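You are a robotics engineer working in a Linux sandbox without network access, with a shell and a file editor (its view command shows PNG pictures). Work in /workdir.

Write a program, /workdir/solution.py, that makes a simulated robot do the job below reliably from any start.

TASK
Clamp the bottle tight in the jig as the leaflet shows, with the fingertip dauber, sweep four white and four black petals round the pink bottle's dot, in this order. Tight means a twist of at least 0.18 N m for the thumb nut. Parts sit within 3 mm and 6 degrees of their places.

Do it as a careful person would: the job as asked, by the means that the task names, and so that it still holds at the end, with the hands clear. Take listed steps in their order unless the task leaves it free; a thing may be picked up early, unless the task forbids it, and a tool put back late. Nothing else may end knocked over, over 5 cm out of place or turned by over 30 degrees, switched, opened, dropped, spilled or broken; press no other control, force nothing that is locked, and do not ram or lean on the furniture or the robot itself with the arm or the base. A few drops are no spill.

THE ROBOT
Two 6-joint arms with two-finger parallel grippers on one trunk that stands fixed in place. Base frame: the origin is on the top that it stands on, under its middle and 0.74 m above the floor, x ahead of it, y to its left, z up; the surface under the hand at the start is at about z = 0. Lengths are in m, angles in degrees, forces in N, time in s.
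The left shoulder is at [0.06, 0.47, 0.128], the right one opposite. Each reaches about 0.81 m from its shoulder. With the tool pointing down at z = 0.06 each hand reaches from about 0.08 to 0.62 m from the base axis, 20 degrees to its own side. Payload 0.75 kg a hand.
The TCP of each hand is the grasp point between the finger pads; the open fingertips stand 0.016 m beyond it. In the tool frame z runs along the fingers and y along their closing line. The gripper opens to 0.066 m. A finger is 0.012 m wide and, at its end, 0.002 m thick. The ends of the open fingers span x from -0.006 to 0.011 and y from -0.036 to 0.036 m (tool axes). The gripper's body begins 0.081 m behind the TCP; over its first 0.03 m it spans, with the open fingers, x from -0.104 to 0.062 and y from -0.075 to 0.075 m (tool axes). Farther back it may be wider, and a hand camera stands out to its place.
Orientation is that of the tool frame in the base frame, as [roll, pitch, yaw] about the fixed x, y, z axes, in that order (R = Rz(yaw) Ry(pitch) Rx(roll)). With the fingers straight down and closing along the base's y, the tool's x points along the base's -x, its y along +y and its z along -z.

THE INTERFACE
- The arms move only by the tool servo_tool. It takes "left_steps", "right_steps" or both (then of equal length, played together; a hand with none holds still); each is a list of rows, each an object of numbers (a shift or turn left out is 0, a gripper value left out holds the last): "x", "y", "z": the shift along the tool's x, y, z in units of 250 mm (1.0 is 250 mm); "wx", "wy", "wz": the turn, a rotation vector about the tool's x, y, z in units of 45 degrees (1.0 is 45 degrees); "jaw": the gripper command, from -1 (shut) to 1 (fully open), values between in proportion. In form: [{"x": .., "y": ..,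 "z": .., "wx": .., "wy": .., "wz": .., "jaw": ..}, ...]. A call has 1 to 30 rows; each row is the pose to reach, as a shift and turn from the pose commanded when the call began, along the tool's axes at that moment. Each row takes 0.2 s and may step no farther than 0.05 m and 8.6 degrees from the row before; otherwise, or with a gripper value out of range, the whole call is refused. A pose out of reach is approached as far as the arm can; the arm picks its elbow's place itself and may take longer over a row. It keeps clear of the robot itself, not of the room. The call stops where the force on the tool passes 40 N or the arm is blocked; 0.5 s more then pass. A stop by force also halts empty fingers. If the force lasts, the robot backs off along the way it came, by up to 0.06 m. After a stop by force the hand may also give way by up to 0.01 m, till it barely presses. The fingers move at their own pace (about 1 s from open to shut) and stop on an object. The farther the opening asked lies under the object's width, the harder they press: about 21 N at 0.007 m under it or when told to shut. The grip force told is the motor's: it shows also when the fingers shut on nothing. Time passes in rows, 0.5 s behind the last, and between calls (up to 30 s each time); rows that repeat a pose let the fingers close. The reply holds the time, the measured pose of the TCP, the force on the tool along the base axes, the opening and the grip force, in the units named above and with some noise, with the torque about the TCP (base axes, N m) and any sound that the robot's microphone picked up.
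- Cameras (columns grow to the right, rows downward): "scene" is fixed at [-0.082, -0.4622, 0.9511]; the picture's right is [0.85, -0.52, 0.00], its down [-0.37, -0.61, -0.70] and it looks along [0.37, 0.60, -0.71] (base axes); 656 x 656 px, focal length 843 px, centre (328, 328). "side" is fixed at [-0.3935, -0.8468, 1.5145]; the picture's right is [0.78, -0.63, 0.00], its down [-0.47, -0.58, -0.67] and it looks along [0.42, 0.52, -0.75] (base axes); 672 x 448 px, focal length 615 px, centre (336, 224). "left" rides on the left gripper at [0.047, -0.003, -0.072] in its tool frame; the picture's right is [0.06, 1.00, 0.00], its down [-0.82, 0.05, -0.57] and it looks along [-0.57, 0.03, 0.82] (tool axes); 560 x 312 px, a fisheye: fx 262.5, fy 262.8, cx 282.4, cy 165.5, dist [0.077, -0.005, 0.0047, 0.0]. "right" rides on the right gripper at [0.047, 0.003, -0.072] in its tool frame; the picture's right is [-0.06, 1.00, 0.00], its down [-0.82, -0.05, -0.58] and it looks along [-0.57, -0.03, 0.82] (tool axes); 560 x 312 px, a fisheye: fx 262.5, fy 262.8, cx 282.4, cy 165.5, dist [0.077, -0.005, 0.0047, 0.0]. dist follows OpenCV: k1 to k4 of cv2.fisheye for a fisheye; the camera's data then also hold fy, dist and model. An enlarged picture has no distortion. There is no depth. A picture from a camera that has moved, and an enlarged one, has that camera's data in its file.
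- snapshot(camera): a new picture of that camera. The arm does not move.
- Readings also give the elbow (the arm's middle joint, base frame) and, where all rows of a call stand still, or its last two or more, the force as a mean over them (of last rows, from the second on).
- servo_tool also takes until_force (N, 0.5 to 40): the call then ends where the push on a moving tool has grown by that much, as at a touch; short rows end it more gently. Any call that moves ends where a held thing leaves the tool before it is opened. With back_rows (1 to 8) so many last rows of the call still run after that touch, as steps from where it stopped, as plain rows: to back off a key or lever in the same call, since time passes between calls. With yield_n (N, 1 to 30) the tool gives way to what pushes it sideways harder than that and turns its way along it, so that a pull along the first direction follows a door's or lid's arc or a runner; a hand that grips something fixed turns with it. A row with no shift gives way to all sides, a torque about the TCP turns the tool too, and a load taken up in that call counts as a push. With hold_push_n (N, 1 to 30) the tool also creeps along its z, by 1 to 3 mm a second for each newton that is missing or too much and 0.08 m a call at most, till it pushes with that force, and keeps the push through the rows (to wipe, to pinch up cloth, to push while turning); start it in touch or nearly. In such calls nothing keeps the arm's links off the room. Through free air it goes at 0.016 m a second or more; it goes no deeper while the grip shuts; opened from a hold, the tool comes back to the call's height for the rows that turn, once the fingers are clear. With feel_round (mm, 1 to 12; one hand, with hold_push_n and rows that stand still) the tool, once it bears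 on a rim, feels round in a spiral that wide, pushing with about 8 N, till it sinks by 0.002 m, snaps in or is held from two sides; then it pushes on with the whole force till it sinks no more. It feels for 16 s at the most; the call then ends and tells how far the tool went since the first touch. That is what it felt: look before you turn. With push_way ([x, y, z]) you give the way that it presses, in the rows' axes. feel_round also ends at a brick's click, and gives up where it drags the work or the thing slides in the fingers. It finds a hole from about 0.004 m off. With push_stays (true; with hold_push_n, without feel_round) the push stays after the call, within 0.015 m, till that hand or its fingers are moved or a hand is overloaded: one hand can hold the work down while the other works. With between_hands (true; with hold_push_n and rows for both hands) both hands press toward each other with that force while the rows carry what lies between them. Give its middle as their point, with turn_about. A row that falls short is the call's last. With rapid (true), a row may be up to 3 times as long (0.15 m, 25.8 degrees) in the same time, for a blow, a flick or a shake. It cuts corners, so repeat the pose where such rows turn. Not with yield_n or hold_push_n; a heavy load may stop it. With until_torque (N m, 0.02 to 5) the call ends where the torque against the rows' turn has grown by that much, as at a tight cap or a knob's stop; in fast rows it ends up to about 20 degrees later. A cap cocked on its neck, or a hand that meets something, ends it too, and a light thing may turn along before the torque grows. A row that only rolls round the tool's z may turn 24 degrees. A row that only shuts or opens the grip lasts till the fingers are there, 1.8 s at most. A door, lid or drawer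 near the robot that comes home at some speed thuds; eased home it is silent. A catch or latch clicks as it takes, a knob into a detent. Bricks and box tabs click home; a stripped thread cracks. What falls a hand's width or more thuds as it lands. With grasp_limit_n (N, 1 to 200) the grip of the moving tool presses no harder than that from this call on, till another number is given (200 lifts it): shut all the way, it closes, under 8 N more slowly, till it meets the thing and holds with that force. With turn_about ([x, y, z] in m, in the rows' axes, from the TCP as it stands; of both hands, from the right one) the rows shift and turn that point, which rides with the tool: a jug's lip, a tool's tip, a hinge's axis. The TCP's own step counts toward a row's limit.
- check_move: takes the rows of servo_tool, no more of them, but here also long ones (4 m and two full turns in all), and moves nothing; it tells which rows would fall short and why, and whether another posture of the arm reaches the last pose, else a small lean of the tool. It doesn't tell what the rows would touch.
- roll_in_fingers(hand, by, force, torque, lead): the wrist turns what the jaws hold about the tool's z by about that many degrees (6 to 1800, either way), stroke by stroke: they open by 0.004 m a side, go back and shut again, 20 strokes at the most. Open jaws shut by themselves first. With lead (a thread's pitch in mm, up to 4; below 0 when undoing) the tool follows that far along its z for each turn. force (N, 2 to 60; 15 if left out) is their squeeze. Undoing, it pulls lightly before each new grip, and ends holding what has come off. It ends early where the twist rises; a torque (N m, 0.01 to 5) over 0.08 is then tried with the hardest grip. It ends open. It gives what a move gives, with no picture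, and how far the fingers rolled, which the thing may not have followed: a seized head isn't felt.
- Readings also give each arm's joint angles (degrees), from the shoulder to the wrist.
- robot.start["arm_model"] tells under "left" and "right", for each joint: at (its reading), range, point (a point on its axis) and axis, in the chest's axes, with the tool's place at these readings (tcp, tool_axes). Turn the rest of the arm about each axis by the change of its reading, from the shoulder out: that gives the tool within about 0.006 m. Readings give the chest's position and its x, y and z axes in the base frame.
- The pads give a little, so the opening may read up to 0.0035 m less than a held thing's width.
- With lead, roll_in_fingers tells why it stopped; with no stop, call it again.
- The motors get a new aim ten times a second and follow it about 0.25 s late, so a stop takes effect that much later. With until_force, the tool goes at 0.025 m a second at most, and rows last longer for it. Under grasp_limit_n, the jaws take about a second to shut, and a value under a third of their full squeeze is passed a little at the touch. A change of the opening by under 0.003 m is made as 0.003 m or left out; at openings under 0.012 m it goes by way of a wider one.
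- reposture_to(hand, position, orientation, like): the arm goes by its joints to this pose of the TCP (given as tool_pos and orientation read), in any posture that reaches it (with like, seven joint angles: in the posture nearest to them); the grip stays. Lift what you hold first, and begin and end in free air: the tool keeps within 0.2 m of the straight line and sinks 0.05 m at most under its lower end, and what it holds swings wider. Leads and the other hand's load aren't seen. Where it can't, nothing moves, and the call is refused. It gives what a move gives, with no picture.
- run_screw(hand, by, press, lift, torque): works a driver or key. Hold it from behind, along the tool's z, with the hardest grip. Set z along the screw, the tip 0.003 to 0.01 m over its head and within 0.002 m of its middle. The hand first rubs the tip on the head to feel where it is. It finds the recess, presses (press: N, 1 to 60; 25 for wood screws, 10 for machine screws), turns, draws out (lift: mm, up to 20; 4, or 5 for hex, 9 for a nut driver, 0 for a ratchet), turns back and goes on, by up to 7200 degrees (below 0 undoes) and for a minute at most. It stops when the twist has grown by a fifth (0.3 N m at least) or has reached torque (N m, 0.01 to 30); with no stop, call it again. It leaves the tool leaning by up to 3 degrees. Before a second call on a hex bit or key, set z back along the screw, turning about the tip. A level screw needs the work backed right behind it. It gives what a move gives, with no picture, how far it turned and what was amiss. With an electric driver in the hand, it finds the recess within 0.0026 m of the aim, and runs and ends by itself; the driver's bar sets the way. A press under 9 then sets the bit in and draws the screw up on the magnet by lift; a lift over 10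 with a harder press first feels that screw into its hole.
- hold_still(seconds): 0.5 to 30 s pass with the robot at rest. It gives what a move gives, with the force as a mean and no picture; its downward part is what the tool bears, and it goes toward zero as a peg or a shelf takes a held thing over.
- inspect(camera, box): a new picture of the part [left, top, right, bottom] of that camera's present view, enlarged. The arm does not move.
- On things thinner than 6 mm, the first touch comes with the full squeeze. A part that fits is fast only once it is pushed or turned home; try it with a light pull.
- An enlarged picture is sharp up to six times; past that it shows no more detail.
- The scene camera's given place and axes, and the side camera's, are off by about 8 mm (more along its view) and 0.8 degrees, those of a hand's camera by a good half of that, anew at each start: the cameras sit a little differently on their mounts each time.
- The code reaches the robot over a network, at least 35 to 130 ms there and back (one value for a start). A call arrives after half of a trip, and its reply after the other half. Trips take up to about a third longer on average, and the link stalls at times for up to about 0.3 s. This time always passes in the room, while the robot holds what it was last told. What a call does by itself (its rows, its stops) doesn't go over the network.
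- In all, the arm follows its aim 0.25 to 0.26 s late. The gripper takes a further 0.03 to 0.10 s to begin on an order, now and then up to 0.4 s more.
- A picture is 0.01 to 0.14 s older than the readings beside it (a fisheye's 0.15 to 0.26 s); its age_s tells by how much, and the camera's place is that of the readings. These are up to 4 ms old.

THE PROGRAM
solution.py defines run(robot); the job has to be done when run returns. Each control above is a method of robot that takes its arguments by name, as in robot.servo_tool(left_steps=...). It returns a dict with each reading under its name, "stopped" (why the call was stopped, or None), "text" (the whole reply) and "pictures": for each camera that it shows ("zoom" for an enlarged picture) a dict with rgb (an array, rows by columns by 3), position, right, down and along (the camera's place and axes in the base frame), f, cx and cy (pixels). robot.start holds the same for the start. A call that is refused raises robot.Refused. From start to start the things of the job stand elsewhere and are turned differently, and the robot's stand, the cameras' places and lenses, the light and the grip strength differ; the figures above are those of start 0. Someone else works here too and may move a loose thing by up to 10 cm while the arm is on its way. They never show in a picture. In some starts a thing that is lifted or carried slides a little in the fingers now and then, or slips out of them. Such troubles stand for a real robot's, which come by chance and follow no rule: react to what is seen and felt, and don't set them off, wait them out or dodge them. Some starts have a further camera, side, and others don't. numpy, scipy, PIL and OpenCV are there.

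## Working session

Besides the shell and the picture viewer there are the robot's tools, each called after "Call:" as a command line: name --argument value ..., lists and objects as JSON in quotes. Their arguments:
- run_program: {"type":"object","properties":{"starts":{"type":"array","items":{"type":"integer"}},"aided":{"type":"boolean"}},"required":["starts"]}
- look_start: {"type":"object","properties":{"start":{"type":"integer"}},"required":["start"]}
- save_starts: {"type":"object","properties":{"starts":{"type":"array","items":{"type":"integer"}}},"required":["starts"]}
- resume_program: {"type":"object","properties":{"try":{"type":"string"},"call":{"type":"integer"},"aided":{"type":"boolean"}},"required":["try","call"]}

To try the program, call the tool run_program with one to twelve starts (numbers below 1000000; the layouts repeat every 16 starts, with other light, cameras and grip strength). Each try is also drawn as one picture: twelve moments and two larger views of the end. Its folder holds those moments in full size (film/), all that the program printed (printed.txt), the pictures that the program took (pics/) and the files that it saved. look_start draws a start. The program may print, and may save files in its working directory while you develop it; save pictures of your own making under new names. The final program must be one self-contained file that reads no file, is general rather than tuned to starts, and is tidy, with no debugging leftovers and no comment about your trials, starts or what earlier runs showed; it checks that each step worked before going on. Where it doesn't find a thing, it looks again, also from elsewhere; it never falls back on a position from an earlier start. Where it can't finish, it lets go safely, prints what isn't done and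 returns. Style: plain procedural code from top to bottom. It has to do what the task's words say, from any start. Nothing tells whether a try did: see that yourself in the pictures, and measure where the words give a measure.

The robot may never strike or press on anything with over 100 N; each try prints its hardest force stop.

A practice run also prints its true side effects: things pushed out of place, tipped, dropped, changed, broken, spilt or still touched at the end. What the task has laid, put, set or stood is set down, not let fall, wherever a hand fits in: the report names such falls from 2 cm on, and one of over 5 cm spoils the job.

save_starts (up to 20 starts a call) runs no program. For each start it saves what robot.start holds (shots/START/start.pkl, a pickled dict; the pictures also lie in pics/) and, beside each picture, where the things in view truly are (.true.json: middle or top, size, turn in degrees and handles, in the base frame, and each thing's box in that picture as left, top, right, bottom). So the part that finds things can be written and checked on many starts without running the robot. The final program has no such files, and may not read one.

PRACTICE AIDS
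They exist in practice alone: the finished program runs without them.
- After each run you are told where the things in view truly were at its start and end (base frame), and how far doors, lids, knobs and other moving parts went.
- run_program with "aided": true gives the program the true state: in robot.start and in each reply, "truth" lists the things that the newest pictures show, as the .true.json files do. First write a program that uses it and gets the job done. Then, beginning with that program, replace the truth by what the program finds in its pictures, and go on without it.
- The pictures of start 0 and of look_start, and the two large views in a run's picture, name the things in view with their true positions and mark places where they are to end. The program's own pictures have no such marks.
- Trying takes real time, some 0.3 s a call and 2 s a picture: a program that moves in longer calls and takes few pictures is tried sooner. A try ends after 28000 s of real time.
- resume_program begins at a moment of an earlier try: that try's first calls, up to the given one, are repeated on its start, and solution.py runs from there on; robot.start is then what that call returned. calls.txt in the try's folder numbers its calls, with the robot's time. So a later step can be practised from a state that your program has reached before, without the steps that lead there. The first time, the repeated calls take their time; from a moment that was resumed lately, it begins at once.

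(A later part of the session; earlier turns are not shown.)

```bash
cd /workdir; cat src/c_vision.py src/d_arm.py
```

```text
# ---------------------------------------------------------------- pictures and edge fitting

def prepare(picture):
    """A picture's lens data, with a smoothed copy in which edges count by their contrast."""
    view = dict(picture)
    view["image"] = cv2.GaussianBlur(np.log(picture["rgb"].astype(np.float32) + 20), (0, 0), 0.7)
    view["told"] = pose(picture["position"],
                        Rotation.from_matrix(np.c_[picture["right"], picture["down"], picture["along"]]).as_matrix())
    view["camera"], view["open"] = view["told"], np.ones(picture["rgb"].shape[:2], np.uint8)
    return view


def project(view, points):
    """Pixels of points given in the camera's frame."""
    x, y, z = points[..., 0], points[..., 1], points[..., 2]
    if view.get("model") == "fisheye":
        r = np.maximum(np.hypot(x, y), 1e-9)
        angle = np.minimum(np.arctan2(r, z), 1.5)
        scale = angle * np.polyval(np.r_[view["dist"][::-1], 1], angle ** 2) / r
    else:
        scale = 1 / np.maximum(z, 1e-3)
    return np.stack([view["cx"] + view["f"] * x * scale, view["cy"] + view.get("fy", view["f"]) * y * scale], -1)


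def rays(view, pixels):
    """Unit directions of pixels in the camera's frame."""
    xy = (np.asarray(pixels, float) - [view["cx"], view["cy"]]) / [view["f"], view.get("fy", view["f"])]
    if view.get("model") != "fisheye":
        return unit(np.concatenate([xy, np.ones_like(xy[..., :1])], -1))
    table = np.linspace(0, 1.5, 300)
    angle = np.interp(np.linalg.norm(xy, axis=-1, keepdims=True),
                      table * np.polyval(np.r_[view["dist"][::-1], 1], table ** 2), table)
    return np.concatenate([unit(xy) * np.sin(angle), np.cos(angle)], -1)


def on_level(view, camera, pixels, z):
    """Where the rays through these pixels meet the level plane at height z."""
    ways = rays(view, pixels) @ camera[:3, :3].T
    return camera[:3, 3] + ways * (z - camera[2, 3]) / np.minimum(ways[..., 2:], -1e-3)


def in_frame(view, pixels, margin=3):
    rows, columns = view["rgb"].shape[:2]
    return ((pixels >= margin) & (pixels <= [columns - 1 - margin, rows - 1 - margin])).all(-1)


def sample(image, pixels):
    flat = pixels.reshape(len(pixels), -1, 2).astype(np.float32)
    values = cv2.remap(image, flat, None, cv2.INTER_LINEAR, borderMode=cv2.BORDER_REPLICATE)
    return values.reshape(pixels.shape[:-1] + image.shape[2:])


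def hidden(eye, points, things):
    """Which points lie behind a solid of these things, seen from the eye."""
    covered = np.zeros(len(points), bool)
    for thing in things:
        back = inv(thing["pose"])
        start, ends = carry(back, eye), carry(back, points)
        for body in thing["shape"]["solids"]:
            planes = body["planes"]
            gap = planes[:, :3] @ start + planes[:, 3]
            rate = (ends - start) @ planes[:, :3].T
            crossing = -gap / np.where(np.abs(rate) < 1e-12, 1e-12, rate)
            enter = np.where(rate < 0, crossing, 0).max(1)
            leave = np.where(rate >= 0, crossing, 1).min(1)
            covered |= enter < leave
    return covered


def outline(thing, eye):
    """Points and directions, in the thing's frame, of its edges and of its round parts' contours."""
    eye = carry(inv(thing["pose"]), eye)
    rows = [thing["shape"]["edges"]]
    for origin, axis, s, r, slope in thing["shape"]["lathes"]:
        along = (eye - origin) @ axis
        across = eye - origin - along * axis
        toward, aside = unit(across), np.cross(axis, unit(across))
        cosine = (r + slope * (along - s)) / max(np.linalg.norm(across), 1e-6)
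        seen = np.abs(cosine) < 0.95
        for side in (1, -1):
            out = np.outer(cosine[seen], toward) + side * np.outer(np.sqrt(1 - cosine[seen] ** 2), aside)
            points = origin + np.outer(s[seen], axis) + r[seen, None] * out
            rows.append(np.c_[points, unit(np.cross(out - np.outer(slope[seen], axis), eye - points))])
    return np.concatenate(rows)


def traces(view, relative, edges):
    """Pixels and unit normals of edge points; relative is their thing's pose in the camera's frame."""
    points = carry(relative, edges[:, :3])
    pixels = project(view, points)
    along = project(view, points + 1e-4 * edges[:, 3:] @ relative[:3, :3].T) - pixels
    return pixels, unit(along[:, ::-1] * [1, -1])


def visible_edges(view, camera, thing, blockers):
    edges = outline(thing, camera[:3, 3])
    points = carry(thing["pose"], edges[:, :3])
    sight = unit(points - camera[:3, 3])
    keep = in_frame(view, project(view, carry(inv(camera), points))) & (sight @ camera[:3, 2] > 0.3)
    keep &= np.abs((sight * (edges[:, 3:] @ thing["pose"][:3, :3].T)).sum(1)) < 0.995
    edges, points = edges[keep], points[keep]
    return edges[~hidden(camera[:3, 3], points, [thing] + [b for b in blockers if b is not thing])]


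def tinted(colours, tint):
    """How surely, from 0 to 1, these logarithmic colours are of a tint."""
    return np.clip(0.5 + (colours @ np.float32(tint[0]) - tint[1]) / 0.12, 0, 1)


def nearest_steps(view, pixels, normals, reach, tint=None):
    """For each point, the distance along its normal to the likeliest colour step, and its strength.

    With a tint, steps that have it on one side are preferred.
    """
    offsets = np.arange(-reach - 1.5, reach + 1.6, 0.5)
    tangents = normals[:, ::-1] * [1, -1]
    lines = pixels[:, None] + offsets[:, None] * normals[:, None]
    profile = sum(sample(view["image"], lines + k * tangents[:, None]) for k in (-2, -1, 0, 1, 2)) / 5
    slope = np.linalg.norm(profile[:, 4:] - profile[:, :-4], axis=-1)
    middle, before, after = slope[:, 1:-1], slope[:, :-2], slope[:, 2:]
    places = offsets[3:-3] + 0.25 * (after - before) / np.maximum(2 * middle - before - after, 1e-6)
    peaks = (middle >= before) & (middle > after)
    merit = np.where(peaks, np.sqrt(np.minimum(middle, 0.8)) * np.exp(-0.5 * (offsets[3:-3] / (0.8 * reach)) ** 2), 0)
    if tint:
        own = tinted(profile, tint)
        merit *= 0.25 + 0.75 * np.maximum(own[:, :-6], own[:, 6:])
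    best = merit.argmax(1)[:, None]
    strength = np.take_along_axis(np.where(peaks, middle, 0), best, 1)[:, 0]
    return np.where(strength > 0, np.take_along_axis(places, best, 1)[:, 0], 0), strength


def edge_rates(view, relative, edges, normals):
    """How far the edge points move along their normals as their thing shifts and turns in its own frame."""
    points = carry(relative, edges[:, :3])
    base = project(view, points)
    push = np.stack([((project(view, points + 1e-5 * axis) - base) * normals).sum(1) / 1e-5
                     for axis in relative[:3, :3].T], 1)
    return np.c_[push, np.cross(edges[:, :3], push)]


def transfer(T):
    """Carries a small shift and turn from the frame at T to the frame that T is given in."""
    A = np.zeros((6, 6))
    A[:3, :3] = A[3:, 3:] = T[:3, :3]
    A[:3, 3:] = np.cross(T[:3, 3], T[:3, :3].T).T
    return A


def fit(views, camera, things, blockers=(), doubt=None, reaches=(8, 5, 3, 2, 2)):
    """Moves the camera and the things until the things' edges lie on the pictures' colour steps.

    The views share one camera. doubt is the covariance of its pose (None: it is fixed); a thing's
    "doubt" tells how far it may be from its "guess". Each thing gets a new "pose", its "match"
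    (the share of its edges that were found) and their "count". Returns the camera's pose.
    """
    first, size = camera, 6 * (len(things) + 1)
    finest = min(view["f"] for view in views)
    for reach in reaches:
        found = []
        for view in views:
            span = min(reach * (view["f"] / finest if reach > 2 else 1), 30)
            for k, thing in enumerate(things):
                edges = visible_edges(view, camera, thing, list(things) + list(blockers))
                if len(edges):
                    pixels, normals = traces(view, inv(camera) @ thing["pose"], edges)
                    offsets, strength = nearest_steps(view, pixels, normals, span, thing["shape"]["tint"])
                    crowding = np.minimum(1, view["f"] / 400) if len(views) > 1 else 1
                    found.append((view, k, edges, normals, pixels + offsets[:, None] * normals,
                                  crowding * np.clip((strength - 0.04) / 0.15, 0, 1), span))
        for _ in range(3):
            H, g = np.zeros((size, size)), np.zeros(size)
            H[:6, :6] = np.linalg.inv(np.eye(6) * 1e-14 + (0 if doubt is None else doubt))
            g[:6] = -H[:6, :6] @ to_vector(inv(first) @ camera)
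            for k, thing in enumerate(things):
                own = slice(6 * k + 6, 6 * k + 12)
                H[own, own] = np.linalg.inv(np.eye(6) * 1e-14 + thing["doubt"])
                g[own] = -H[own, own] @ to_vector(inv(thing["guess"]) @ thing["pose"])
                thing["count"], thing["hits"] = 0, 0
            for view, k, edges, normals, targets, trust, span in found:
                relative = inv(camera) @ things[k]["pose"]
                miss = ((targets - project(view, carry(relative, edges[:, :3]))) * normals).sum(1)
                scale = max(0.35 * span, 0.7)
                weight = trust / (1 + (miss / scale) ** 2) ** 2 / (2 * scale) ** 2
                J = np.zeros((len(edges), size))
                J[:, 6 * k + 6:6 * k + 12] = edge_rates(view, relative, edges, normals)
                J[:, :6] = -J[:, 6 * k + 6:6 * k + 12] @ transfer(inv(relative))
                H += J.T @ (J * weight[:, None])
                g += J.T @ (weight * miss)
                things[k]["count"] += len(edges)
                things[k]["hits"] += ((trust > 0.1) & (np.abs(miss) < 1.2 + 0.0008 * view["f"])).sum()
            step = np.linalg.solve(H, g)
            camera = camera @ from_vector(step[:6])
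            for k, thing in enumerate(things):
                thing["pose"] = thing["pose"] @ from_vector(step[6 * k + 6:6 * k + 12])
    for thing in things:
        thing["match"] = thing["hits"] / max(thing["count"], 1)
    views[0]["doubt"] = np.linalg.inv(H)[:6, :6]
    return camera


def edge_maps(view, slack):
    """For eight edge directions, how strong an edge of that direction lies within slack pixels."""
    dx, dy = (cv2.Sobel(view["image"], cv2.CV_32F, *order) / 4 for order in ((1, 0), (0, 1)))
    total = np.sqrt((dx ** 2 + dy ** 2).sum(-1)) + 1e-6
    disc = cv2.getStructuringElement(cv2.MORPH_ELLIPSE, (2 * slack + 1, 2 * slack + 1))
    maps = []
    for angle in np.arange(8) * np.pi / 8:
        part = np.linalg.norm(dx * np.cos(angle) + dy * np.sin(angle), axis=-1) / total
        strength = (np.clip((total - 0.06) / 0.25, 0, 1) * part ** 10).astype(np.float32)
        maps.append(cv2.GaussianBlur(cv2.dilate(strength, disc), (0, 0), 0.5 * slack + 0.3))
    return np.stack(maps)


def agreement(view, maps, relatives, edges):
    """Mean edge strength under a thing's edges, for many poses of it in the camera's frame."""
    points = np.einsum("kij,nj->kni", relatives[:, :3, :3], edges[:, :3]) + relatives[:, None, :3, 3]
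    pixels = project(view, points)
    along = project(view, points + 1e-3 * np.einsum("kij,nj->kni", relatives[:, :3, :3], edges[:, 3:])) - pixels
    bins = np.round(np.arctan2(-along[..., 0], along[..., 1]) * 8 / np.pi).astype(int) % 8
    inside = in_frame(view, pixels, 1)
    u, v = np.round(np.where(inside[..., None], pixels, 0)).astype(int).transpose(2, 0, 1)
    return np.where(inside, maps[bins, v, u], 0.15).mean(1)


def scatter(T, covariance, count, rng):
    """Poses drawn at random round T, with this covariance in T's own frame."""
    steps = rng.multivariate_normal(np.zeros(6), covariance, count, method="eigh")
    moves = np.tile(np.eye(4), (count, 1, 1))
    moves[:, :3, :3], moves[:, :3, 3] = Rotation.from_rotvec(steps[:, 3:]).as_matrix(), steps[:, :3]
    return T @ moves


def climb(first, covariance, merit, count):
    """The pose of the highest merit round a first one, by ever narrower random tries; merit gets them and a slack."""
    rng, seeds = np.random.default_rng(0), first[None]
    for slack, narrowing in ((5, 1.1), (3, 0.35), (2, 0.15), (1, 0.06)):
        tries = np.concatenate([seeds] + [scatter(T, covariance * narrowing ** 2, count // len(seeds), rng)
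                                          for T in seeds])
        seeds = tries[np.argsort(-merit(tries, slack))[:12]]
    return seeds[0]


def search(view, camera, thing, blockers, covariance, count=2500):
    """The pose of a thing that suits the picture's edges best, within a covariance round its pose."""
    edges = visible_edges(view, camera, thing, blockers)
    if len(edges) < 10:
        return thing["pose"]
    edges, precision = edges[::1 + len(edges) // 160], np.linalg.inv(covariance + np.eye(6) * 1e-10)

    def merit(tries, slack):
        away = inv(thing["pose"]) @ tries
        away = np.c_[away[:, :3, 3], Rotation.from_matrix(away[:, :3, :3]).as_rotvec()]
        return agreement(view, edge_maps(view, slack), inv(camera) @ tries, edges) - 0.002 * ((away @ precision) * away).sum(1)

    return climb(thing["pose"], covariance, merit, count)


def placed(shape, T, mm=0.0, degrees=0.0, pivot=np.eye(4)):
    """A thing of this shape, believed to be at T within so many millimetres and degrees, in the axes of its pivot."""
    A = transfer(pivot)
    return {"shape": shape, "pose": T, "guess": T, "doubt": A @ np.diag(spread(np.array(mm), np.array(degrees)) ** 2) @ A.T}


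def locate(view, camera, thing, blockers, count):
    """Searches a picture for a thing within its doubt, with so many tries, and fits it. Returns its match."""
    thing["pose"] = search(view, camera, thing, blockers, thing["doubt"], count)
    fit([view], camera, [thing], blockers, reaches=(4, 3, 2, 2))
    return thing["match"] if thing["count"] > 20 else 0.0

# ---------------------------------------------------------------- the arms

JOINTS = [0, 1, 3, 4, 5, 6]            # the third of the seven readings belongs to no joint
DOWN = pose(R=np.diag([-1.0, 1.0, -1.0]))
FULL_OPENING, EMPTY = 66.0, 6.0        # millimetres; fingers that shut further than EMPTY hold nothing
WRIST_REACH = 0.597                    # from the shoulder, with the elbow still a little bent
TIPS = shift(3.9 * MM, 0, 15.5 * MM)   # the point between the fingertips, in the tool's frame
# What is unknown about an arm: six joint offsets (degrees), the sag of shoulder, elbow and
# wrist (degrees per N m), and the place of its foot beside the jig (mm).
ERROR_SPREAD = np.r_[2.0, 2.0, 2.0, 3.0, 3.0, 3.0, 0.2, 0.4, 1.0, 1.0, 20.0, 20.0, 1.0]


class Failed(Exception):
    """A step of the job could not be done."""


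def new_arm(robot, side):
    first = robot.start
    arm = {"robot": robot, "side": side, "model": first["arm_model"][side], "errors": np.zeros(len(ERROR_SPREAD)),
           "error_doubt": np.diag(ERROR_SPREAD ** 2), "sightings": [], "fix": np.zeros(6), "load": None,
           "chest": pose(first["chest position"], np.array(first["chest axes"]).T)}
    note(arm, first)
    arm["mount"] = inv(arm["read"]) @ prepare(first["pictures"][side])["told"]
    arm["home"] = arm["angles"]
    arm["foot"] = carry(arm["chest"], arm["model"]["point"][0]) * [1, 1, 0]
    return arm


def note(arm, reply):
    side = arm["side"]
    arm["reply"] = reply
    arm["read"] = pose(reply[side + "_tool_pos"],
                       Rotation.from_euler("xyz", reply[side + "_orientation"], degrees=True).as_matrix())
    arm["angles"] = np.array(reply[side + "_joint angles"])[JOINTS]
    arm["opening"] = reply[side + "_opening"] / MM
    arm["force"] = np.array(reply.get(side + "_mean force", reply[side + "_force"]))
    return reply


def forward(arm, angles):
    """Tool poses, joint axes and points on them, for rows of six joint angles."""
    model, angles = arm["model"], np.atleast_2d(angles)
    T = np.tile(arm["chest"], (len(angles), 1, 1))
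    axes, points = [], []
    for column, k in enumerate(JOINTS):
        axis, point = unit(np.array(model["axis"][k])), np.array(model["point"][k])
        axes.append(T[:, :3, :3] @ axis)
        points.append(T[:, :3, :3] @ point + T[:, :3, 3])
        step = np.tile(np.eye(4), (len(angles), 1, 1))
        step[:, :3, :3] = Rotation.from_rotvec(np.outer(angles[:, column] - model["at"][k], axis) * DEG).as_matrix()
        step[:, :3, 3] = point - step[:, :3, :3] @ point
        T = T @ step
    tool = pose(model["tcp"], Rotation.from_matrix(np.array(model["tool_axes"]).T).as_matrix())
    return T @ tool, np.stack(axes, 1), np.stack(points, 1)


def warp(arm, angles, errors):
    """Transforms from the tool's pose as read to its true pose, for rows of joint angles."""
    tools, axes, points = forward(arm, angles)
    hand = tools[:, :3, :3] @ [-0.015, 0, -0.11] + tools[:, :3, 3]
    masses = ((0.8, (points[:, 1] + points[:, 2]) / 2, 1), (0.9, (points[:, 2] + points[:, 4]) / 2, 2), (0.75, hand, 4))
    bent = np.atleast_2d(angles) + errors[:6]
    for joint, sag in zip((1, 2, 3, 4), errors[6:10]):
        for mass, middle, last in masses:
            if joint <= last:
                bent[:, joint] += sag * (np.cross(middle - points[:, joint], [0, 0, -9.8 * mass]) * axes[:, joint]).sum(1)
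    return pose(errors[10:] * MM) @ forward(arm, bent)[0] @ np.linalg.inv(tools)


def true_pose(arm, angles):
    return warp(arm, angles, arm["errors"])[0] @ forward(arm, angles)[0][0]


def hand_pose(arm):
    """Where the tool truly is: the reading, corrected by the calibration and by the last look."""
    T = warp(arm, arm["angles"], arm["errors"])[0] @ arm["read"]
    return pose(T[:3, 3] + arm["fix"][:3], Rotation.from_rotvec(arm["fix"][3:]).as_matrix() @ T[:3, :3])


def correct(arm, true):
    """Takes over a true pose of the tool that was seen in a picture."""
    T = warp(arm, arm["angles"], arm["errors"])[0] @ arm["read"]
    arm["fix"] = np.r_[true[:3, 3] - T[:3, 3], to_vector(true @ inv(T))[3:]]


def pose_doubt(arm):
    """Covariance of the tool's true pose, in its own frame."""
    base = warp(arm, arm["angles"], arm["errors"])[0] @ arm["read"]
    rates = np.stack([to_vector(inv(base) @ warp(arm, arm["angles"], arm["errors"] + 0.01 * step)[0] @ arm["read"])
                      for step in np.eye(len(ERROR_SPREAD))], 1) / 0.01
    return rates @ arm["error_doubt"] @ rates.T + np.diag(spread(1.0, 0.3) ** 2)


def calibrate(arm):
    """Fits the arm's errors to all the tool poses that were seen against the jig."""
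    angles, reads, trues, weights = (np.array(column) for column in zip(*arm["sightings"]))

    def misses(errors):
        gaps = np.linalg.inv(trues) @ warp(arm, angles, errors) @ reads
        gaps = np.c_[gaps[:, :3, 3], Rotation.from_matrix(gaps[:, :3, :3]).as_rotvec()]
        return np.r_[np.einsum("kij,kj->ki", weights, gaps).ravel(), errors / ERROR_SPREAD]

    result = least_squares(misses, arm["errors"], loss="soft_l1", f_scale=2.0)
    arm["errors"], arm["error_doubt"] = result.x, np.linalg.inv(result.jac.T @ result.jac)


def joint_rates(arm, angles):
    """How the tool shifts and turns, in the base's axes, for each degree of each joint."""
    tools, axes, points = forward(arm, angles)
    return np.r_[np.cross(axes[0], tools[0, :3, 3] - points[0]).T, axes[0].T] * DEG


def overreach(arm, angles):
    """For rows of joint angles, how far they are beyond a safe range (degrees) or reach (mm); below zero within both."""
    low, high = np.array(arm["model"]["range"])[JOINTS].T
    points = forward(arm, angles)[2]
    beyond = np.maximum(low + 3 - angles, angles - high + 3).max(-1)
    return np.maximum(beyond, (np.linalg.norm(points[:, 4] - points[:, 1], axis=1) - WRIST_REACH) / MM)


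def angles_for(arm, target):
    """Joint angles that put the tool at a true pose with the elbow up, or None if it is out of reach."""
    bearing = np.arctan2(*(target[:3, 3] - 0.19 * target[:3, 2] - arm["foot"])[1::-1]) / DEG
    angles = np.array([arm["model"]["axis"][0][2] * bearing, 10.0, 100.0, 0.0, 70.0, 0.0])
    tools, axes, _ = forward(arm, angles)
    angles[5] = wrap(heading(inv(tools[0]) @ target) * np.sign(axes[0, 5] @ tools[0, :3, 2]))
    for _ in range(20):
        tool = true_pose(arm, angles)
        gap = np.r_[target[:3, 3] - tool[:3, 3], to_vector(target @ inv(tool))[3:]]
        if np.abs(gap).max() < 1e-4:
            angles[5] = wrap(angles[5])
            return angles if overreach(arm, angles)[0] < 0 else None
        rates = joint_rates(arm, angles)
        step = np.linalg.solve(rates.T @ rates + 1e-9 * np.eye(6), rates.T @ gap)
        angles = angles + step * min(1, 25 / np.abs(step).max())
    return None


def row(step, jaw=None):
    values = dict(zip(("x", "y", "z", "wx", "wy", "wz"), map(float, np.r_[step[:3] / 0.25, step[3:] / DEG / 45])))
    return values if jaw is None else {**values, "jaw": jaw}


def play(arm, rows, **options):
    """Plays rows. Unless options ask for a stop, a stop means that the hand has met or lost something."""
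    try:
        reply = note(arm, arm["robot"].servo_tool(**{arm["side"] + "_steps": rows}, **options))
    except arm["robot"].Refused as refusal:
        raise Failed("a move of the %s arm was refused: %s" % (arm["side"], refusal))
    if reply["stopped"] and not options:
        raise Failed("the %s arm %s" % (arm["side"], reply["stopped"].split(";")[0]))
    return reply


def follow(arm, path, rest=1, **options):
    """Plays tool poses, given relative to the present one, in as few calls as they need."""
    path, origin = list(path) + [path[-1]] * rest, np.eye(4)
    for first in range(0, len(path), 30):
        reply = play(arm, [row(to_vector(inv(origin) @ T)) for T in path[first:first + 30]], **options)
        origin = path[first:first + 30][-1]
        if reply["stopped"]:
            break
    return reply


def eased(step, pace=20.0, spin=6.0):
    """Shares of a step, row by row, that start and end gently: pace mm and spin degrees a row at most."""
    count = int(np.ceil(1.3 * max(np.linalg.norm(step[:3]) / MM / pace, np.linalg.norm(step[3:]) / DEG / spin, 0.1)))
    s = np.arange(1, count + 1) / count
    return s - 0.3 * np.sin(2 * np.pi * s) / (2 * np.pi)


def glide(arm, target, pace=20.0, rest=1, **options):
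    """A straight move to a true pose near by."""
    step = to_vector(inv(hand_pose(arm)) @ target)
    return follow(arm, [from_vector(step * s) for s in eased(step, pace)], rest, **options)


def settle(arm, target, mm=(1.0, 1.0, 2.0), degrees=0.7, tries=12, point=np.eye(4)):
    """Nudges a point that rides with the tool to a true pose; the joints stick, so it takes many small steps."""
    for count in range(tries + 1):
        now = hand_pose(arm) @ point
        gap = np.r_[target[:3, 3] - now[:3, 3], to_vector(target @ inv(now))[3:]]
        if (np.abs(to_vector(inv(target) @ now)) <= spread(np.array(mm), np.array(degrees))).all():
            return True
        if count < tries:
            gap *= np.r_[0.55, 0.55, 0.8, 0.5, 0.5, 0.5] if count else 0.8
            aim = pose(now[:3, 3] + gap[:3], Rotation.from_rotvec(gap[3:]).as_matrix() @ now[:3, :3])
            glide(arm, aim @ inv(point), rest=0)
    return False


def set_opening(arm, millimetres, rows=1, **options):
    jaw = float(np.clip(2 * millimetres / FULL_OPENING - 1, -1, 1))
    return play(arm, [{"jaw": jaw}] * rows, **options)
```

```bash
cd /workdir; cat src/e_plan.py src/f_look.py src/g_find.py
```

```text
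# ---------------------------------------------------------------- keeping clear

ROOMY = 0.02      # the distance from everything that long moves keep


def finger_solids(opening, grow):
    sections = (((8.9, -1), (0, 2), 15.5), ((20, -21), (5, 26), -39), ((26, -28), (6, 34), -52), ((20, -28), (8, 34), -80))
    return [solid([(x, side * (opening / 2 + y), z) for xs, ys, z in piece for x in xs for y in ys], grow)
            for side in (1, -1) for piece in (sections[:2], sections[1:])]


@cache
def hand_skin(opening):
    """Points on the fingers, the rail, the camera, the mount opposite it and the wrist, in the tool's frame."""
    body = (((-28, 26), (-75, 75), (-115, -81)), ((35, 62), (-12, 12), (-88, -64)),
            ((-104, -55), (-23, 23), (-140, -98)), ((-32, 32), (-35, 35), (-230, -115)))
    return np.concatenate([skin(finger_solids(opening, 0), 6), skin([block(*ranges) for ranges in body], 13)])


def distance_to(things, clouds):
    """For each cloud of points, its least distance from the things' solids; below zero where it reaches into one."""
    least = np.full(len(clouds), ROOMY + 0.025)
    points, owners = clouds.reshape(-1, 3), np.repeat(np.arange(len(clouds)), clouds.shape[1])
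    low, high = points.min(0), points.max(0)
    for thing in things:
        for body in thing["shape"]["solids"]:
            corners = carry(thing["pose"], body["corners"])
            start, end = corners.min(0) - least.max(), corners.max(0) + least.max()
            if (start < high).all() and (end > low).all():
                near = ((points > start) & (points < end)).all(1)
                gaps = carry(inv(thing["pose"]), points[near]) @ body["planes"][:, :3].T + body["planes"][:, 3]
                np.minimum.at(least, owners[near], gaps.max(1))
    return least


def obstacles(arm, room, *spared):
    """All that stands on the table, but for the held part and the spared ones."""
    parts = [part for part in room["parts"] if not any(part is other for other in (arm["load"], *spared))]
    return [room["jig"]] + room["racks"] + parts


def off_foot(points):
    """How far points, given from the arm's foot, are from the space that the robot keeps free round that foot."""
    radius, height = np.hypot(points[..., 0], points[..., 1]), points[..., 2]
    return np.minimum(np.maximum(radius - 0.106, height - 0.076), np.maximum(radius - 0.068, height - 0.17)).min(-1)


def clearance(arm, room, angles, things, opening, cargo=None):
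    """For rows of joint angles, how far the hand, points that it carries and the arm's links are from everything."""
    tools, axes, points = forward(arm, angles)
    true = warp(arm, angles, arm["errors"]) @ tools
    own = hand_skin(round(opening))
    hand = (own if cargo is None else np.concatenate([own, cargo])) @ true[:, :3, :3].transpose(0, 2, 1) + true[:, None, :3, 3]
    own = own @ tools[:, :3, :3].transpose(0, 2, 1) + tools[:, None, :3, 3]
    shoulder, elbow, wrist = points[:, 1], points[:, 2], points[:, 4]
    knee = shoulder + Rotation.from_rotvec(-11.3 * DEG * axes[:, 1]).apply(elbow - shoulder)
    links = np.concatenate([np.linspace(shoulder, knee, 16, axis=1), np.linspace(elbow, wrist, 12, axis=1)], 1)
    upper_arm = np.linalg.norm(own[:, ::5, None] - links[:, None, :12:2], axis=-1).min((1, 2)) - 0.05
    foot_error = arm["errors"][10:] * MM
    return np.min([distance_to(things + room["walls"], hand), distance_to(room["walls"], links + foot_error) - 0.022,
                   hand[..., 2].min(1) + 0.007, upper_arm, off_foot(own - arm["foot"]),
                   off_foot(hand - arm["foot"] - foot_error) + 0.008], 0)


def cargo_of(arm):
    return carry(arm["grip"], arm["load"]["kind"]["skin"]) if arm["load"] else None


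def swing(arm, goal, pace=28.0):
    """A move in which all joints turn evenly to the goal's angles."""
    fine = forward(arm, np.linspace(arm["angles"], goal, 21))[0]
    length, twist = (20 * max(np.linalg.norm(to_vector(inv(a) @ b)[part]) for a, b in zip(fine, fine[1:]))
                     for part in (slice(3), slice(3, 6)))
    shares = eased(np.r_[length, 0, 0, twist, 0, 0], pace if length > 0.08 else pace / 3, 8.0)
    arm["fix"] = np.zeros(6)
    follow(arm, inv(fine[0]) @ forward(arm, arm["angles"] + np.outer(shares, goal - arm["angles"]))[0])


def stations(a, b):
    """Joint angles at short intervals on an even move."""
    return np.linspace(a, b, int(np.abs(b - a)[:5].max() / 1.5 + abs(b - a)[5] / 8) + 3)


def way_out(arm, start, hub, measure):
    """Joint angles on the roomiest short way from start to the hub, found step by step on a lattice."""
    moves = np.array([move for move in product((-1, 0, 1), (-1, 0, 1), (0, 1)) if any(move)])
    least = min(measure(start)[0] - 0.0015, 0.003)
    hub = np.r_[hub[:5], start[5]]
    queue, visited = [(0.0, 0.0, (0, 0, 0), [tuple(start)])], set()
    while queue and len(visited) < 500:
        _, cost, cell, way = heappop(queue)
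        if cell not in visited:
            visited.add(cell)
            here = np.array(way[-1])
            if measure(here)[0] > ROOMY and measure(stations(here, hub)).min() > ROOMY:
                return np.array(way + [hub])
            steps = np.linalg.solve(joint_rates(arm, here), np.c_[moves * 0.012, 0 * moves].T).T * [1, 1, 1, 1, 1, 0]
            steps *= np.minimum(1, 10 / np.abs(steps).max(1, keepdims=True))
            gaps = np.minimum(measure(here + steps / 2), measure(here + steps))
            costs = cost + np.linalg.norm(moves, axis=1) * (1 + 4 * (1 - gaps / ROOMY).clip(0) ** 2)
            remaining = np.linalg.norm(forward(arm, here + steps)[0][:, :3, 3] - forward(arm, hub)[0][0, :3, 3], axis=1)
            for k in np.flatnonzero((gaps > least) & (overreach(arm, here + steps) < max(overreach(arm, here)[0], 0))):
                heappush(queue, (costs[k] + 2 * remaining[k] / 0.012, costs[k], tuple(cell + moves[k]),
                                 way + [tuple(here + steps[k])]))
    raise Failed("the %s arm finds no clear way" % arm["side"])


def find_way(arm, room, goal):
    """Joint angles to pass on a clear way to the goal: by a hub in free air, with all short cuts that are as safe."""
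    things, cargo = obstacles(arm, room), cargo_of(arm)

    def measure(angles):
        return clearance(arm, room, angles, things, arm["opening"], cargo)

    if measure(stations(arm["angles"], goal)).min() > ROOMY:
        return [goal]
    inward = unit(room["jig"]["pose"][:3, 3] - arm["foot"])
    hub = angles_for(arm, pose(arm["foot"] + 0.33 * inward + [0, 0, 0.25]) @ DOWN)
    way = np.concatenate([way_out(arm, arm["angles"], hub, measure), way_out(arm, goal, hub, measure)[::-1]])
    gaps, passed = measure(way).clip(None, ROOMY), [0]
    while passed[-1] < len(way) - 1:
        for k in range(len(way) - 1, passed[-1], -1):
            cut = stations(way[passed[-1]], way[k])
            nearest = np.linalg.norm(cut[:, None, :3] - way[passed[-1]:k + 1, :3], axis=-1).argmin(1)
            if k == passed[-1] + 1 or (measure(cut) > gaps[passed[-1] + nearest] - 0.002).all():
                passed.append(k)
                break
    debug("way with", len(passed) - 2, "vias; gaps", gaps[passed] / MM)
    return way[passed[1:]]


def travel(arm, room, target, pace=28.0):
    """Goes to a true pose on a clear way."""
    goal = angles_for(arm, target)
    if goal is None:
        raise Failed("a pose is out of the %s arm's reach" % arm["side"])
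    for angles in find_way(arm, room, goal):
        swing(arm, angles, pace)


def go_home(arm, room):
    for angles in find_way(arm, room, arm["home"]):
        swing(arm, angles)

# ---------------------------------------------------------------- looking with a hand's camera

def finger_edges(opening):
    """The edges of the two fingers that the hand's camera sees, in the tool's frame."""
    lines = (((8.9, -0.1, 15.5), (-1, -0.1, 15.5), 0.6), ((-1, -0.1, 15.5), (-14, 3.5, -20), 1.5),
             ((8.9, 1.8, 15.5), (15.2, 15.6, -16), 1.5))
    return [stroke(*[(x, side * (opening / 2 + y), z) for x, y, z in (a, b)], pitch)
            for side in (1, -1) for a, b, pitch in lines]


def snapshot(arm):
    return prepare(arm["robot"].snapshot(camera=arm["side"])["pictures"][arm["side"]])


def enlarged(arm, wide, points, margin=12):
    """An enlarged picture of the part of the hand camera's view that holds these points."""
    pixels = project(wide, carry(inv(hand_pose(arm) @ arm["mount"]), points))
    rows, columns = wide["rgb"].shape[:2]
    low, high = (np.clip(end, 0, [columns, rows]) for end in (pixels.min(0), pixels.max(0)))
    half = np.clip((high - low).max() / 2 + margin, 50, 150)
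    middle = np.clip((low + high) / 2, half, [columns - half, rows - half])
    box = [int(value) for value in np.r_[middle - half, middle + half]]
    return prepare(arm["robot"].inspect(camera=arm["side"], box=box)["pictures"]["zoom"])


def own_blockers(arm, tool):
    """What hides the view from the hand itself: the fingers, and what they hold."""
    blockers = [placed(shape([], finger_solids(arm["opening"], 1.0)), tool)]
    if arm["load"]:
        blockers.append(placed(arm["load"]["shape"], tool @ arm["grip"]))
    return blockers


def find_mount(arm):
    """Finds the camera's place on the hand from how it sees the open and half-open fingers."""
    told = None
    for opening in (FULL_OPENING, 36.0, FULL_OPENING):
        set_opening(arm, opening, 4)
        wide = snapshot(arm)
        fingers = placed(shape(finger_edges(arm["opening"]), []), np.eye(4))
        if told is None:
            told, doubt = inv(arm["read"]) @ wide["told"], np.diag(spread(np.array([4, 4, 6]), 0.35) ** 2)
            A = transfer(told)
            arm["mount"] = inv(search(wide, told, fingers, [], A @ doubt @ A.T, 5000)) @ told
            arm["mount"] = pose(fit([wide], arm["mount"], [fingers], doubt=doubt)[:3, 3], told[:3, :3])
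        near = enlarged(arm, wide, carry(hand_pose(arm), fingers["shape"]["edges"][:, :3]), 0)
        arm["mount"] = fit([wide, near], arm["mount"], [fingers], doubt=doubt, reaches=(4, 3, 2, 2))
        doubt = wide["doubt"] + np.diag(spread(0.2, 0.05) ** 2)
    if fingers["match"] < 0.6:
        raise Failed("the %s camera does not make out its fingers" % arm["side"])


def camera_doubt(arm):
    A = transfer(inv(arm["mount"]))
    return A @ pose_doubt(arm) @ A.T


def sight_jig(arm, room, view, wide_search=False):
    """Finds the tool's true pose from the jig's edges, and adds it to the arm's calibration."""
    jig, tool = room["jig"], hand_pose(arm)
    camera, doubt = tool @ arm["mount"], camera_doubt(arm)
    others = [part for part in room["parts"] if part is not arm["load"]]
    if wide_search:
        A = transfer(inv(jig["pose"]) @ camera)
        seen = search(view, camera, jig, own_blockers(arm, tool) + others, A @ doubt @ A.T, 4000)
        camera = jig["pose"] @ inv(seen) @ camera
    camera = fit([view], camera, [jig], own_blockers(arm, camera @ inv(arm["mount"])) + others, 4 * doubt, (5, 3, 2, 2))
    debug("jig match %.2f of %d" % (jig["match"], jig["count"]), to_vector(inv(tool) @ camera @ inv(arm["mount"])) / spread(1, 1))
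    if jig["match"] < 0.75 or jig["count"] < (200 if wide_search else 60):
        return False
    A = transfer(arm["mount"])
    weight = np.linalg.cholesky(np.linalg.inv(A @ view["doubt"] @ A.T + np.diag(spread(0.5, 0.25) ** 2))).T
    arm["sightings"].append((arm["angles"], arm["read"], camera @ inv(arm["mount"]), weight))
    calibrate(arm)
    correct(arm, camera @ inv(arm["mount"]))
    return True


def sight_load(arm, room, view):
    """Finds how the held part sits between the fingers, in which it may have slid and swivelled."""
    blockers = own_blockers(arm, np.eye(4))[:1] + [placed(thing["shape"], inv(hand_pose(arm)) @ thing["pose"])
                                                   for thing in obstacles(arm, room)]
    best, grip = 0.0, None
    for mm, degrees, count in (((2.5, 0.7, 2.5), (1.5, 5, 1.5), 800), ((6, 1.5, 6), (10, 20, 4), 4000)):
        if best < 0.85 and arm["opening"] > EMPTY:
            load = placed(arm["load"]["shape"], arm["grip"], mm, degrees, inv(arm["grip"]) @ TIPS)
            match = locate(view, arm["mount"], load, blockers, count)
            debug("load match %.2f of %d" % (load["match"], load["count"]), gap(TIPS, load["pose"] @ inv(arm["grip"]) @ TIPS))
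            keep("load", view, arm["mount"], [load], blockers)
            if match > best + 0.05:
                best, grip = match, load["pose"]
    if best < 0.6:
        raise Failed("the %s has slipped in the fingers" % arm["load"]["kind"]["name"])
    arm["grip"] = grip


def sight_part(arm, room, part, view, mm=6.0, degrees=5.0, tilt=0.7, rise=3.0):
    """Finds a standing part near where it was last seen. Returns whether it is there."""
    tool = hand_pose(arm)
    blockers = own_blockers(arm, tool) + obstacles(arm, room, part)
    seen = placed(part["shape"], part["pose"], (mm, mm, rise), (tilt, tilt, degrees))
    there = locate(view, tool @ arm["mount"], seen, blockers, 1200 if mm < 10 else 4000) > 0.65
    debug(part["kind"]["name"], "match %.2f of %d" % (seen["match"], seen["count"]), gap(part["pose"], seen["pose"]))
    keep("part", view, tool @ arm["mount"], [seen], blockers)
    if there:
        part["pose"] = seen["pose"]
    return there


def aimed(arm, point, distance, yaw, lean=0.0, ahead=-16.0):
    """A tool pose that shows a point at this distance, so many degrees off the camera's axis."""
    R = (turn("z", yaw) @ turn("y", lean) @ DOWN)[:3, :3]
    sight = arm["mount"][:3, :3] @ [0, np.sin(ahead * DEG), np.cos(ahead * DEG)]
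    return pose(np.asarray(point) - R @ (arm["mount"][:3, 3] + distance * sight), R)

# ---------------------------------------------------------------- finding the jig and calibrating on it

CELL = 0.003
MAP_X, MAP_Y = np.meshgrid(np.arange(-0.1, 0.8, CELL), np.arange(-0.8, 0.8, CELL))


def shown_at(view, image, points):
    """An image's values where these points of the room lie in its view, and which of them it shows."""
    points = carry(inv(view["camera"]), points)
    pixels = project(view, points)
    return sample(image, pixels), in_frame(view, pixels) & (unit(points)[..., 2] > 0.4) & (sample(view["open"], pixels) > 0)


def level(z):
    return np.stack([MAP_X, MAP_Y, np.full_like(MAP_X, z)], -1)


def share(views, images, points):
    """The mean of the images' values at points, over the views that show them; a lone view counts less."""
    values, shown = map(np.array, zip(*[shown_at(view, image, points) for view, image in zip(views, images)]))
    return (values * shown).sum(0) / (shown.sum(0) + 0.3)


def find_flat(views, shape_of_thing, allowed=True):
    """The pose on the table at which the long edges of a flat thing's top suit the pictures best."""
    heights, counts = np.unique(shape_of_thing["edges"][:, 2], return_counts=True)
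    edges = shape_of_thing["edges"][shape_of_thing["edges"][:, 2] == heights[counts.argmax()]][::4]
    laid_out = [shown_at(view, view["image"], level(edges[0, 2])) for view in views]
    maps = sum(edge_maps({"image": image}, 1) * shown for image, shown in laid_out) / (sum(shown for _, shown in laid_out) + 0.3)
    border = int(np.linalg.norm(edges[:, :2], axis=1).max() / CELL) + 2
    maps = np.pad(np.float32(maps * allowed), ((0, 0), (border, border), (border, border)))
    rows, columns = MAP_X.shape
    results = []
    for yaw in range(0, 360, 2):
        R = turn("z", yaw)[:3, :3]
        cells, along = np.round(edges[:, :3] @ R.T / CELL).astype(int) + border, edges[:, 3:] @ R.T
        bins = np.round(np.arctan2(-along[:, 0], along[:, 1]) * 8 / np.pi).astype(int) % 8
        merit = sum(maps[k, v:v + rows, u:u + columns] for k, (u, v, _) in zip(bins, cells))
        best = np.unravel_index(merit.argmax(), merit.shape)
        results.append((merit[best], shift(MAP_X[best], MAP_Y[best]) @ turn("z", yaw)))
    return max(results, key=lambda result: result[0])[1]


def find_jig(robot):
    """The jig as one of the fixed cameras shows it."""
    for camera in [name for name in ("scene", "side") if name in robot.start["pictures"]] * 2:
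        view = prepare(robot.snapshot(camera=camera)["pictures"][camera])
        jig = placed(jig_shape(), find_flat([view], jig_shape()), (30, 30, 0), (0, 0, 3))
        fit([view], view["told"], [jig], doubt=np.diag(spread(8, 0.8) ** 2))
        debug("jig by", camera, jig["match"], jig["pose"][:3, 3] / MM, heading(jig["pose"]))
        if jig["match"] > 0.55:
            return placed(jig["shape"], jig["pose"])
    raise Failed("the jig was not found")


def jig_views(arm, room):
    """Joint angles at which the hand is above the jig and sees many of its edges, each with their number."""
    jig, lens, rng, views = room["jig"], prepare(arm["robot"].start["pictures"][arm["side"]]), np.random.default_rng(0), []
    for _ in range(250):
        point = carry(jig["pose"], [0, rng.uniform(-0.15, 0.15), 0.018])
        bearing = np.arctan2(*(point - arm["foot"])[1::-1]) / DEG
        tool = aimed(arm, point, rng.uniform(0.24, 0.36), bearing + rng.uniform(-120, 120), rng.uniform(-25, 25))
        tool = pose(tool[:3, 3]) @ turn("z", bearing) @ turn("y", rng.uniform(-15, 10)) @ turn("z", -bearing) @ pose(R=tool[:3, :3])
        above = carry(inv(jig["pose"]), tool[:3, 3])
        angles = angles_for(arm, tool) if abs(above[0]) < 0.11 and above[2] > 0.18 else None
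        if angles is not None and angles[1] > -12:
            count = len(visible_edges(lens, tool @ arm["mount"], jig, own_blockers(arm, tool)))
            if count > 330:
                views.append((angles, count))
    return views


def calibrate_on_jig(arm, room):
    """Looks at the jig from many postures, each as unlike the earlier ones as can be."""
    views, visited = jig_views(arm, room), []
    debug(len(views), "jig views")
    while views and len(visited) < 14 and len(arm["sightings"]) < 7:
        if arm["sightings"]:
            merits = [min(np.linalg.norm((angles - other) * [1, 1, 1, 1, 1, 0.4]) for other in visited)
                      for angles, _ in views]
        else:
            merits = [count for _, count in views]
        angles, _ = views.pop(int(np.argmax(merits)))
        for station in find_way(arm, room, angles):
            swing(arm, station)
        if not visited:
            find_mount(arm)
        visited.append(angles)
        view = snapshot(arm)
        sight_jig(arm, room, view, wide_search=True)
        record("calib", arm, view)
    debug("errors", arm["errors"])
    if len(arm["sightings"]) < 4:
        raise Failed("the %s camera does not make out the jig" % arm["side"])
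```

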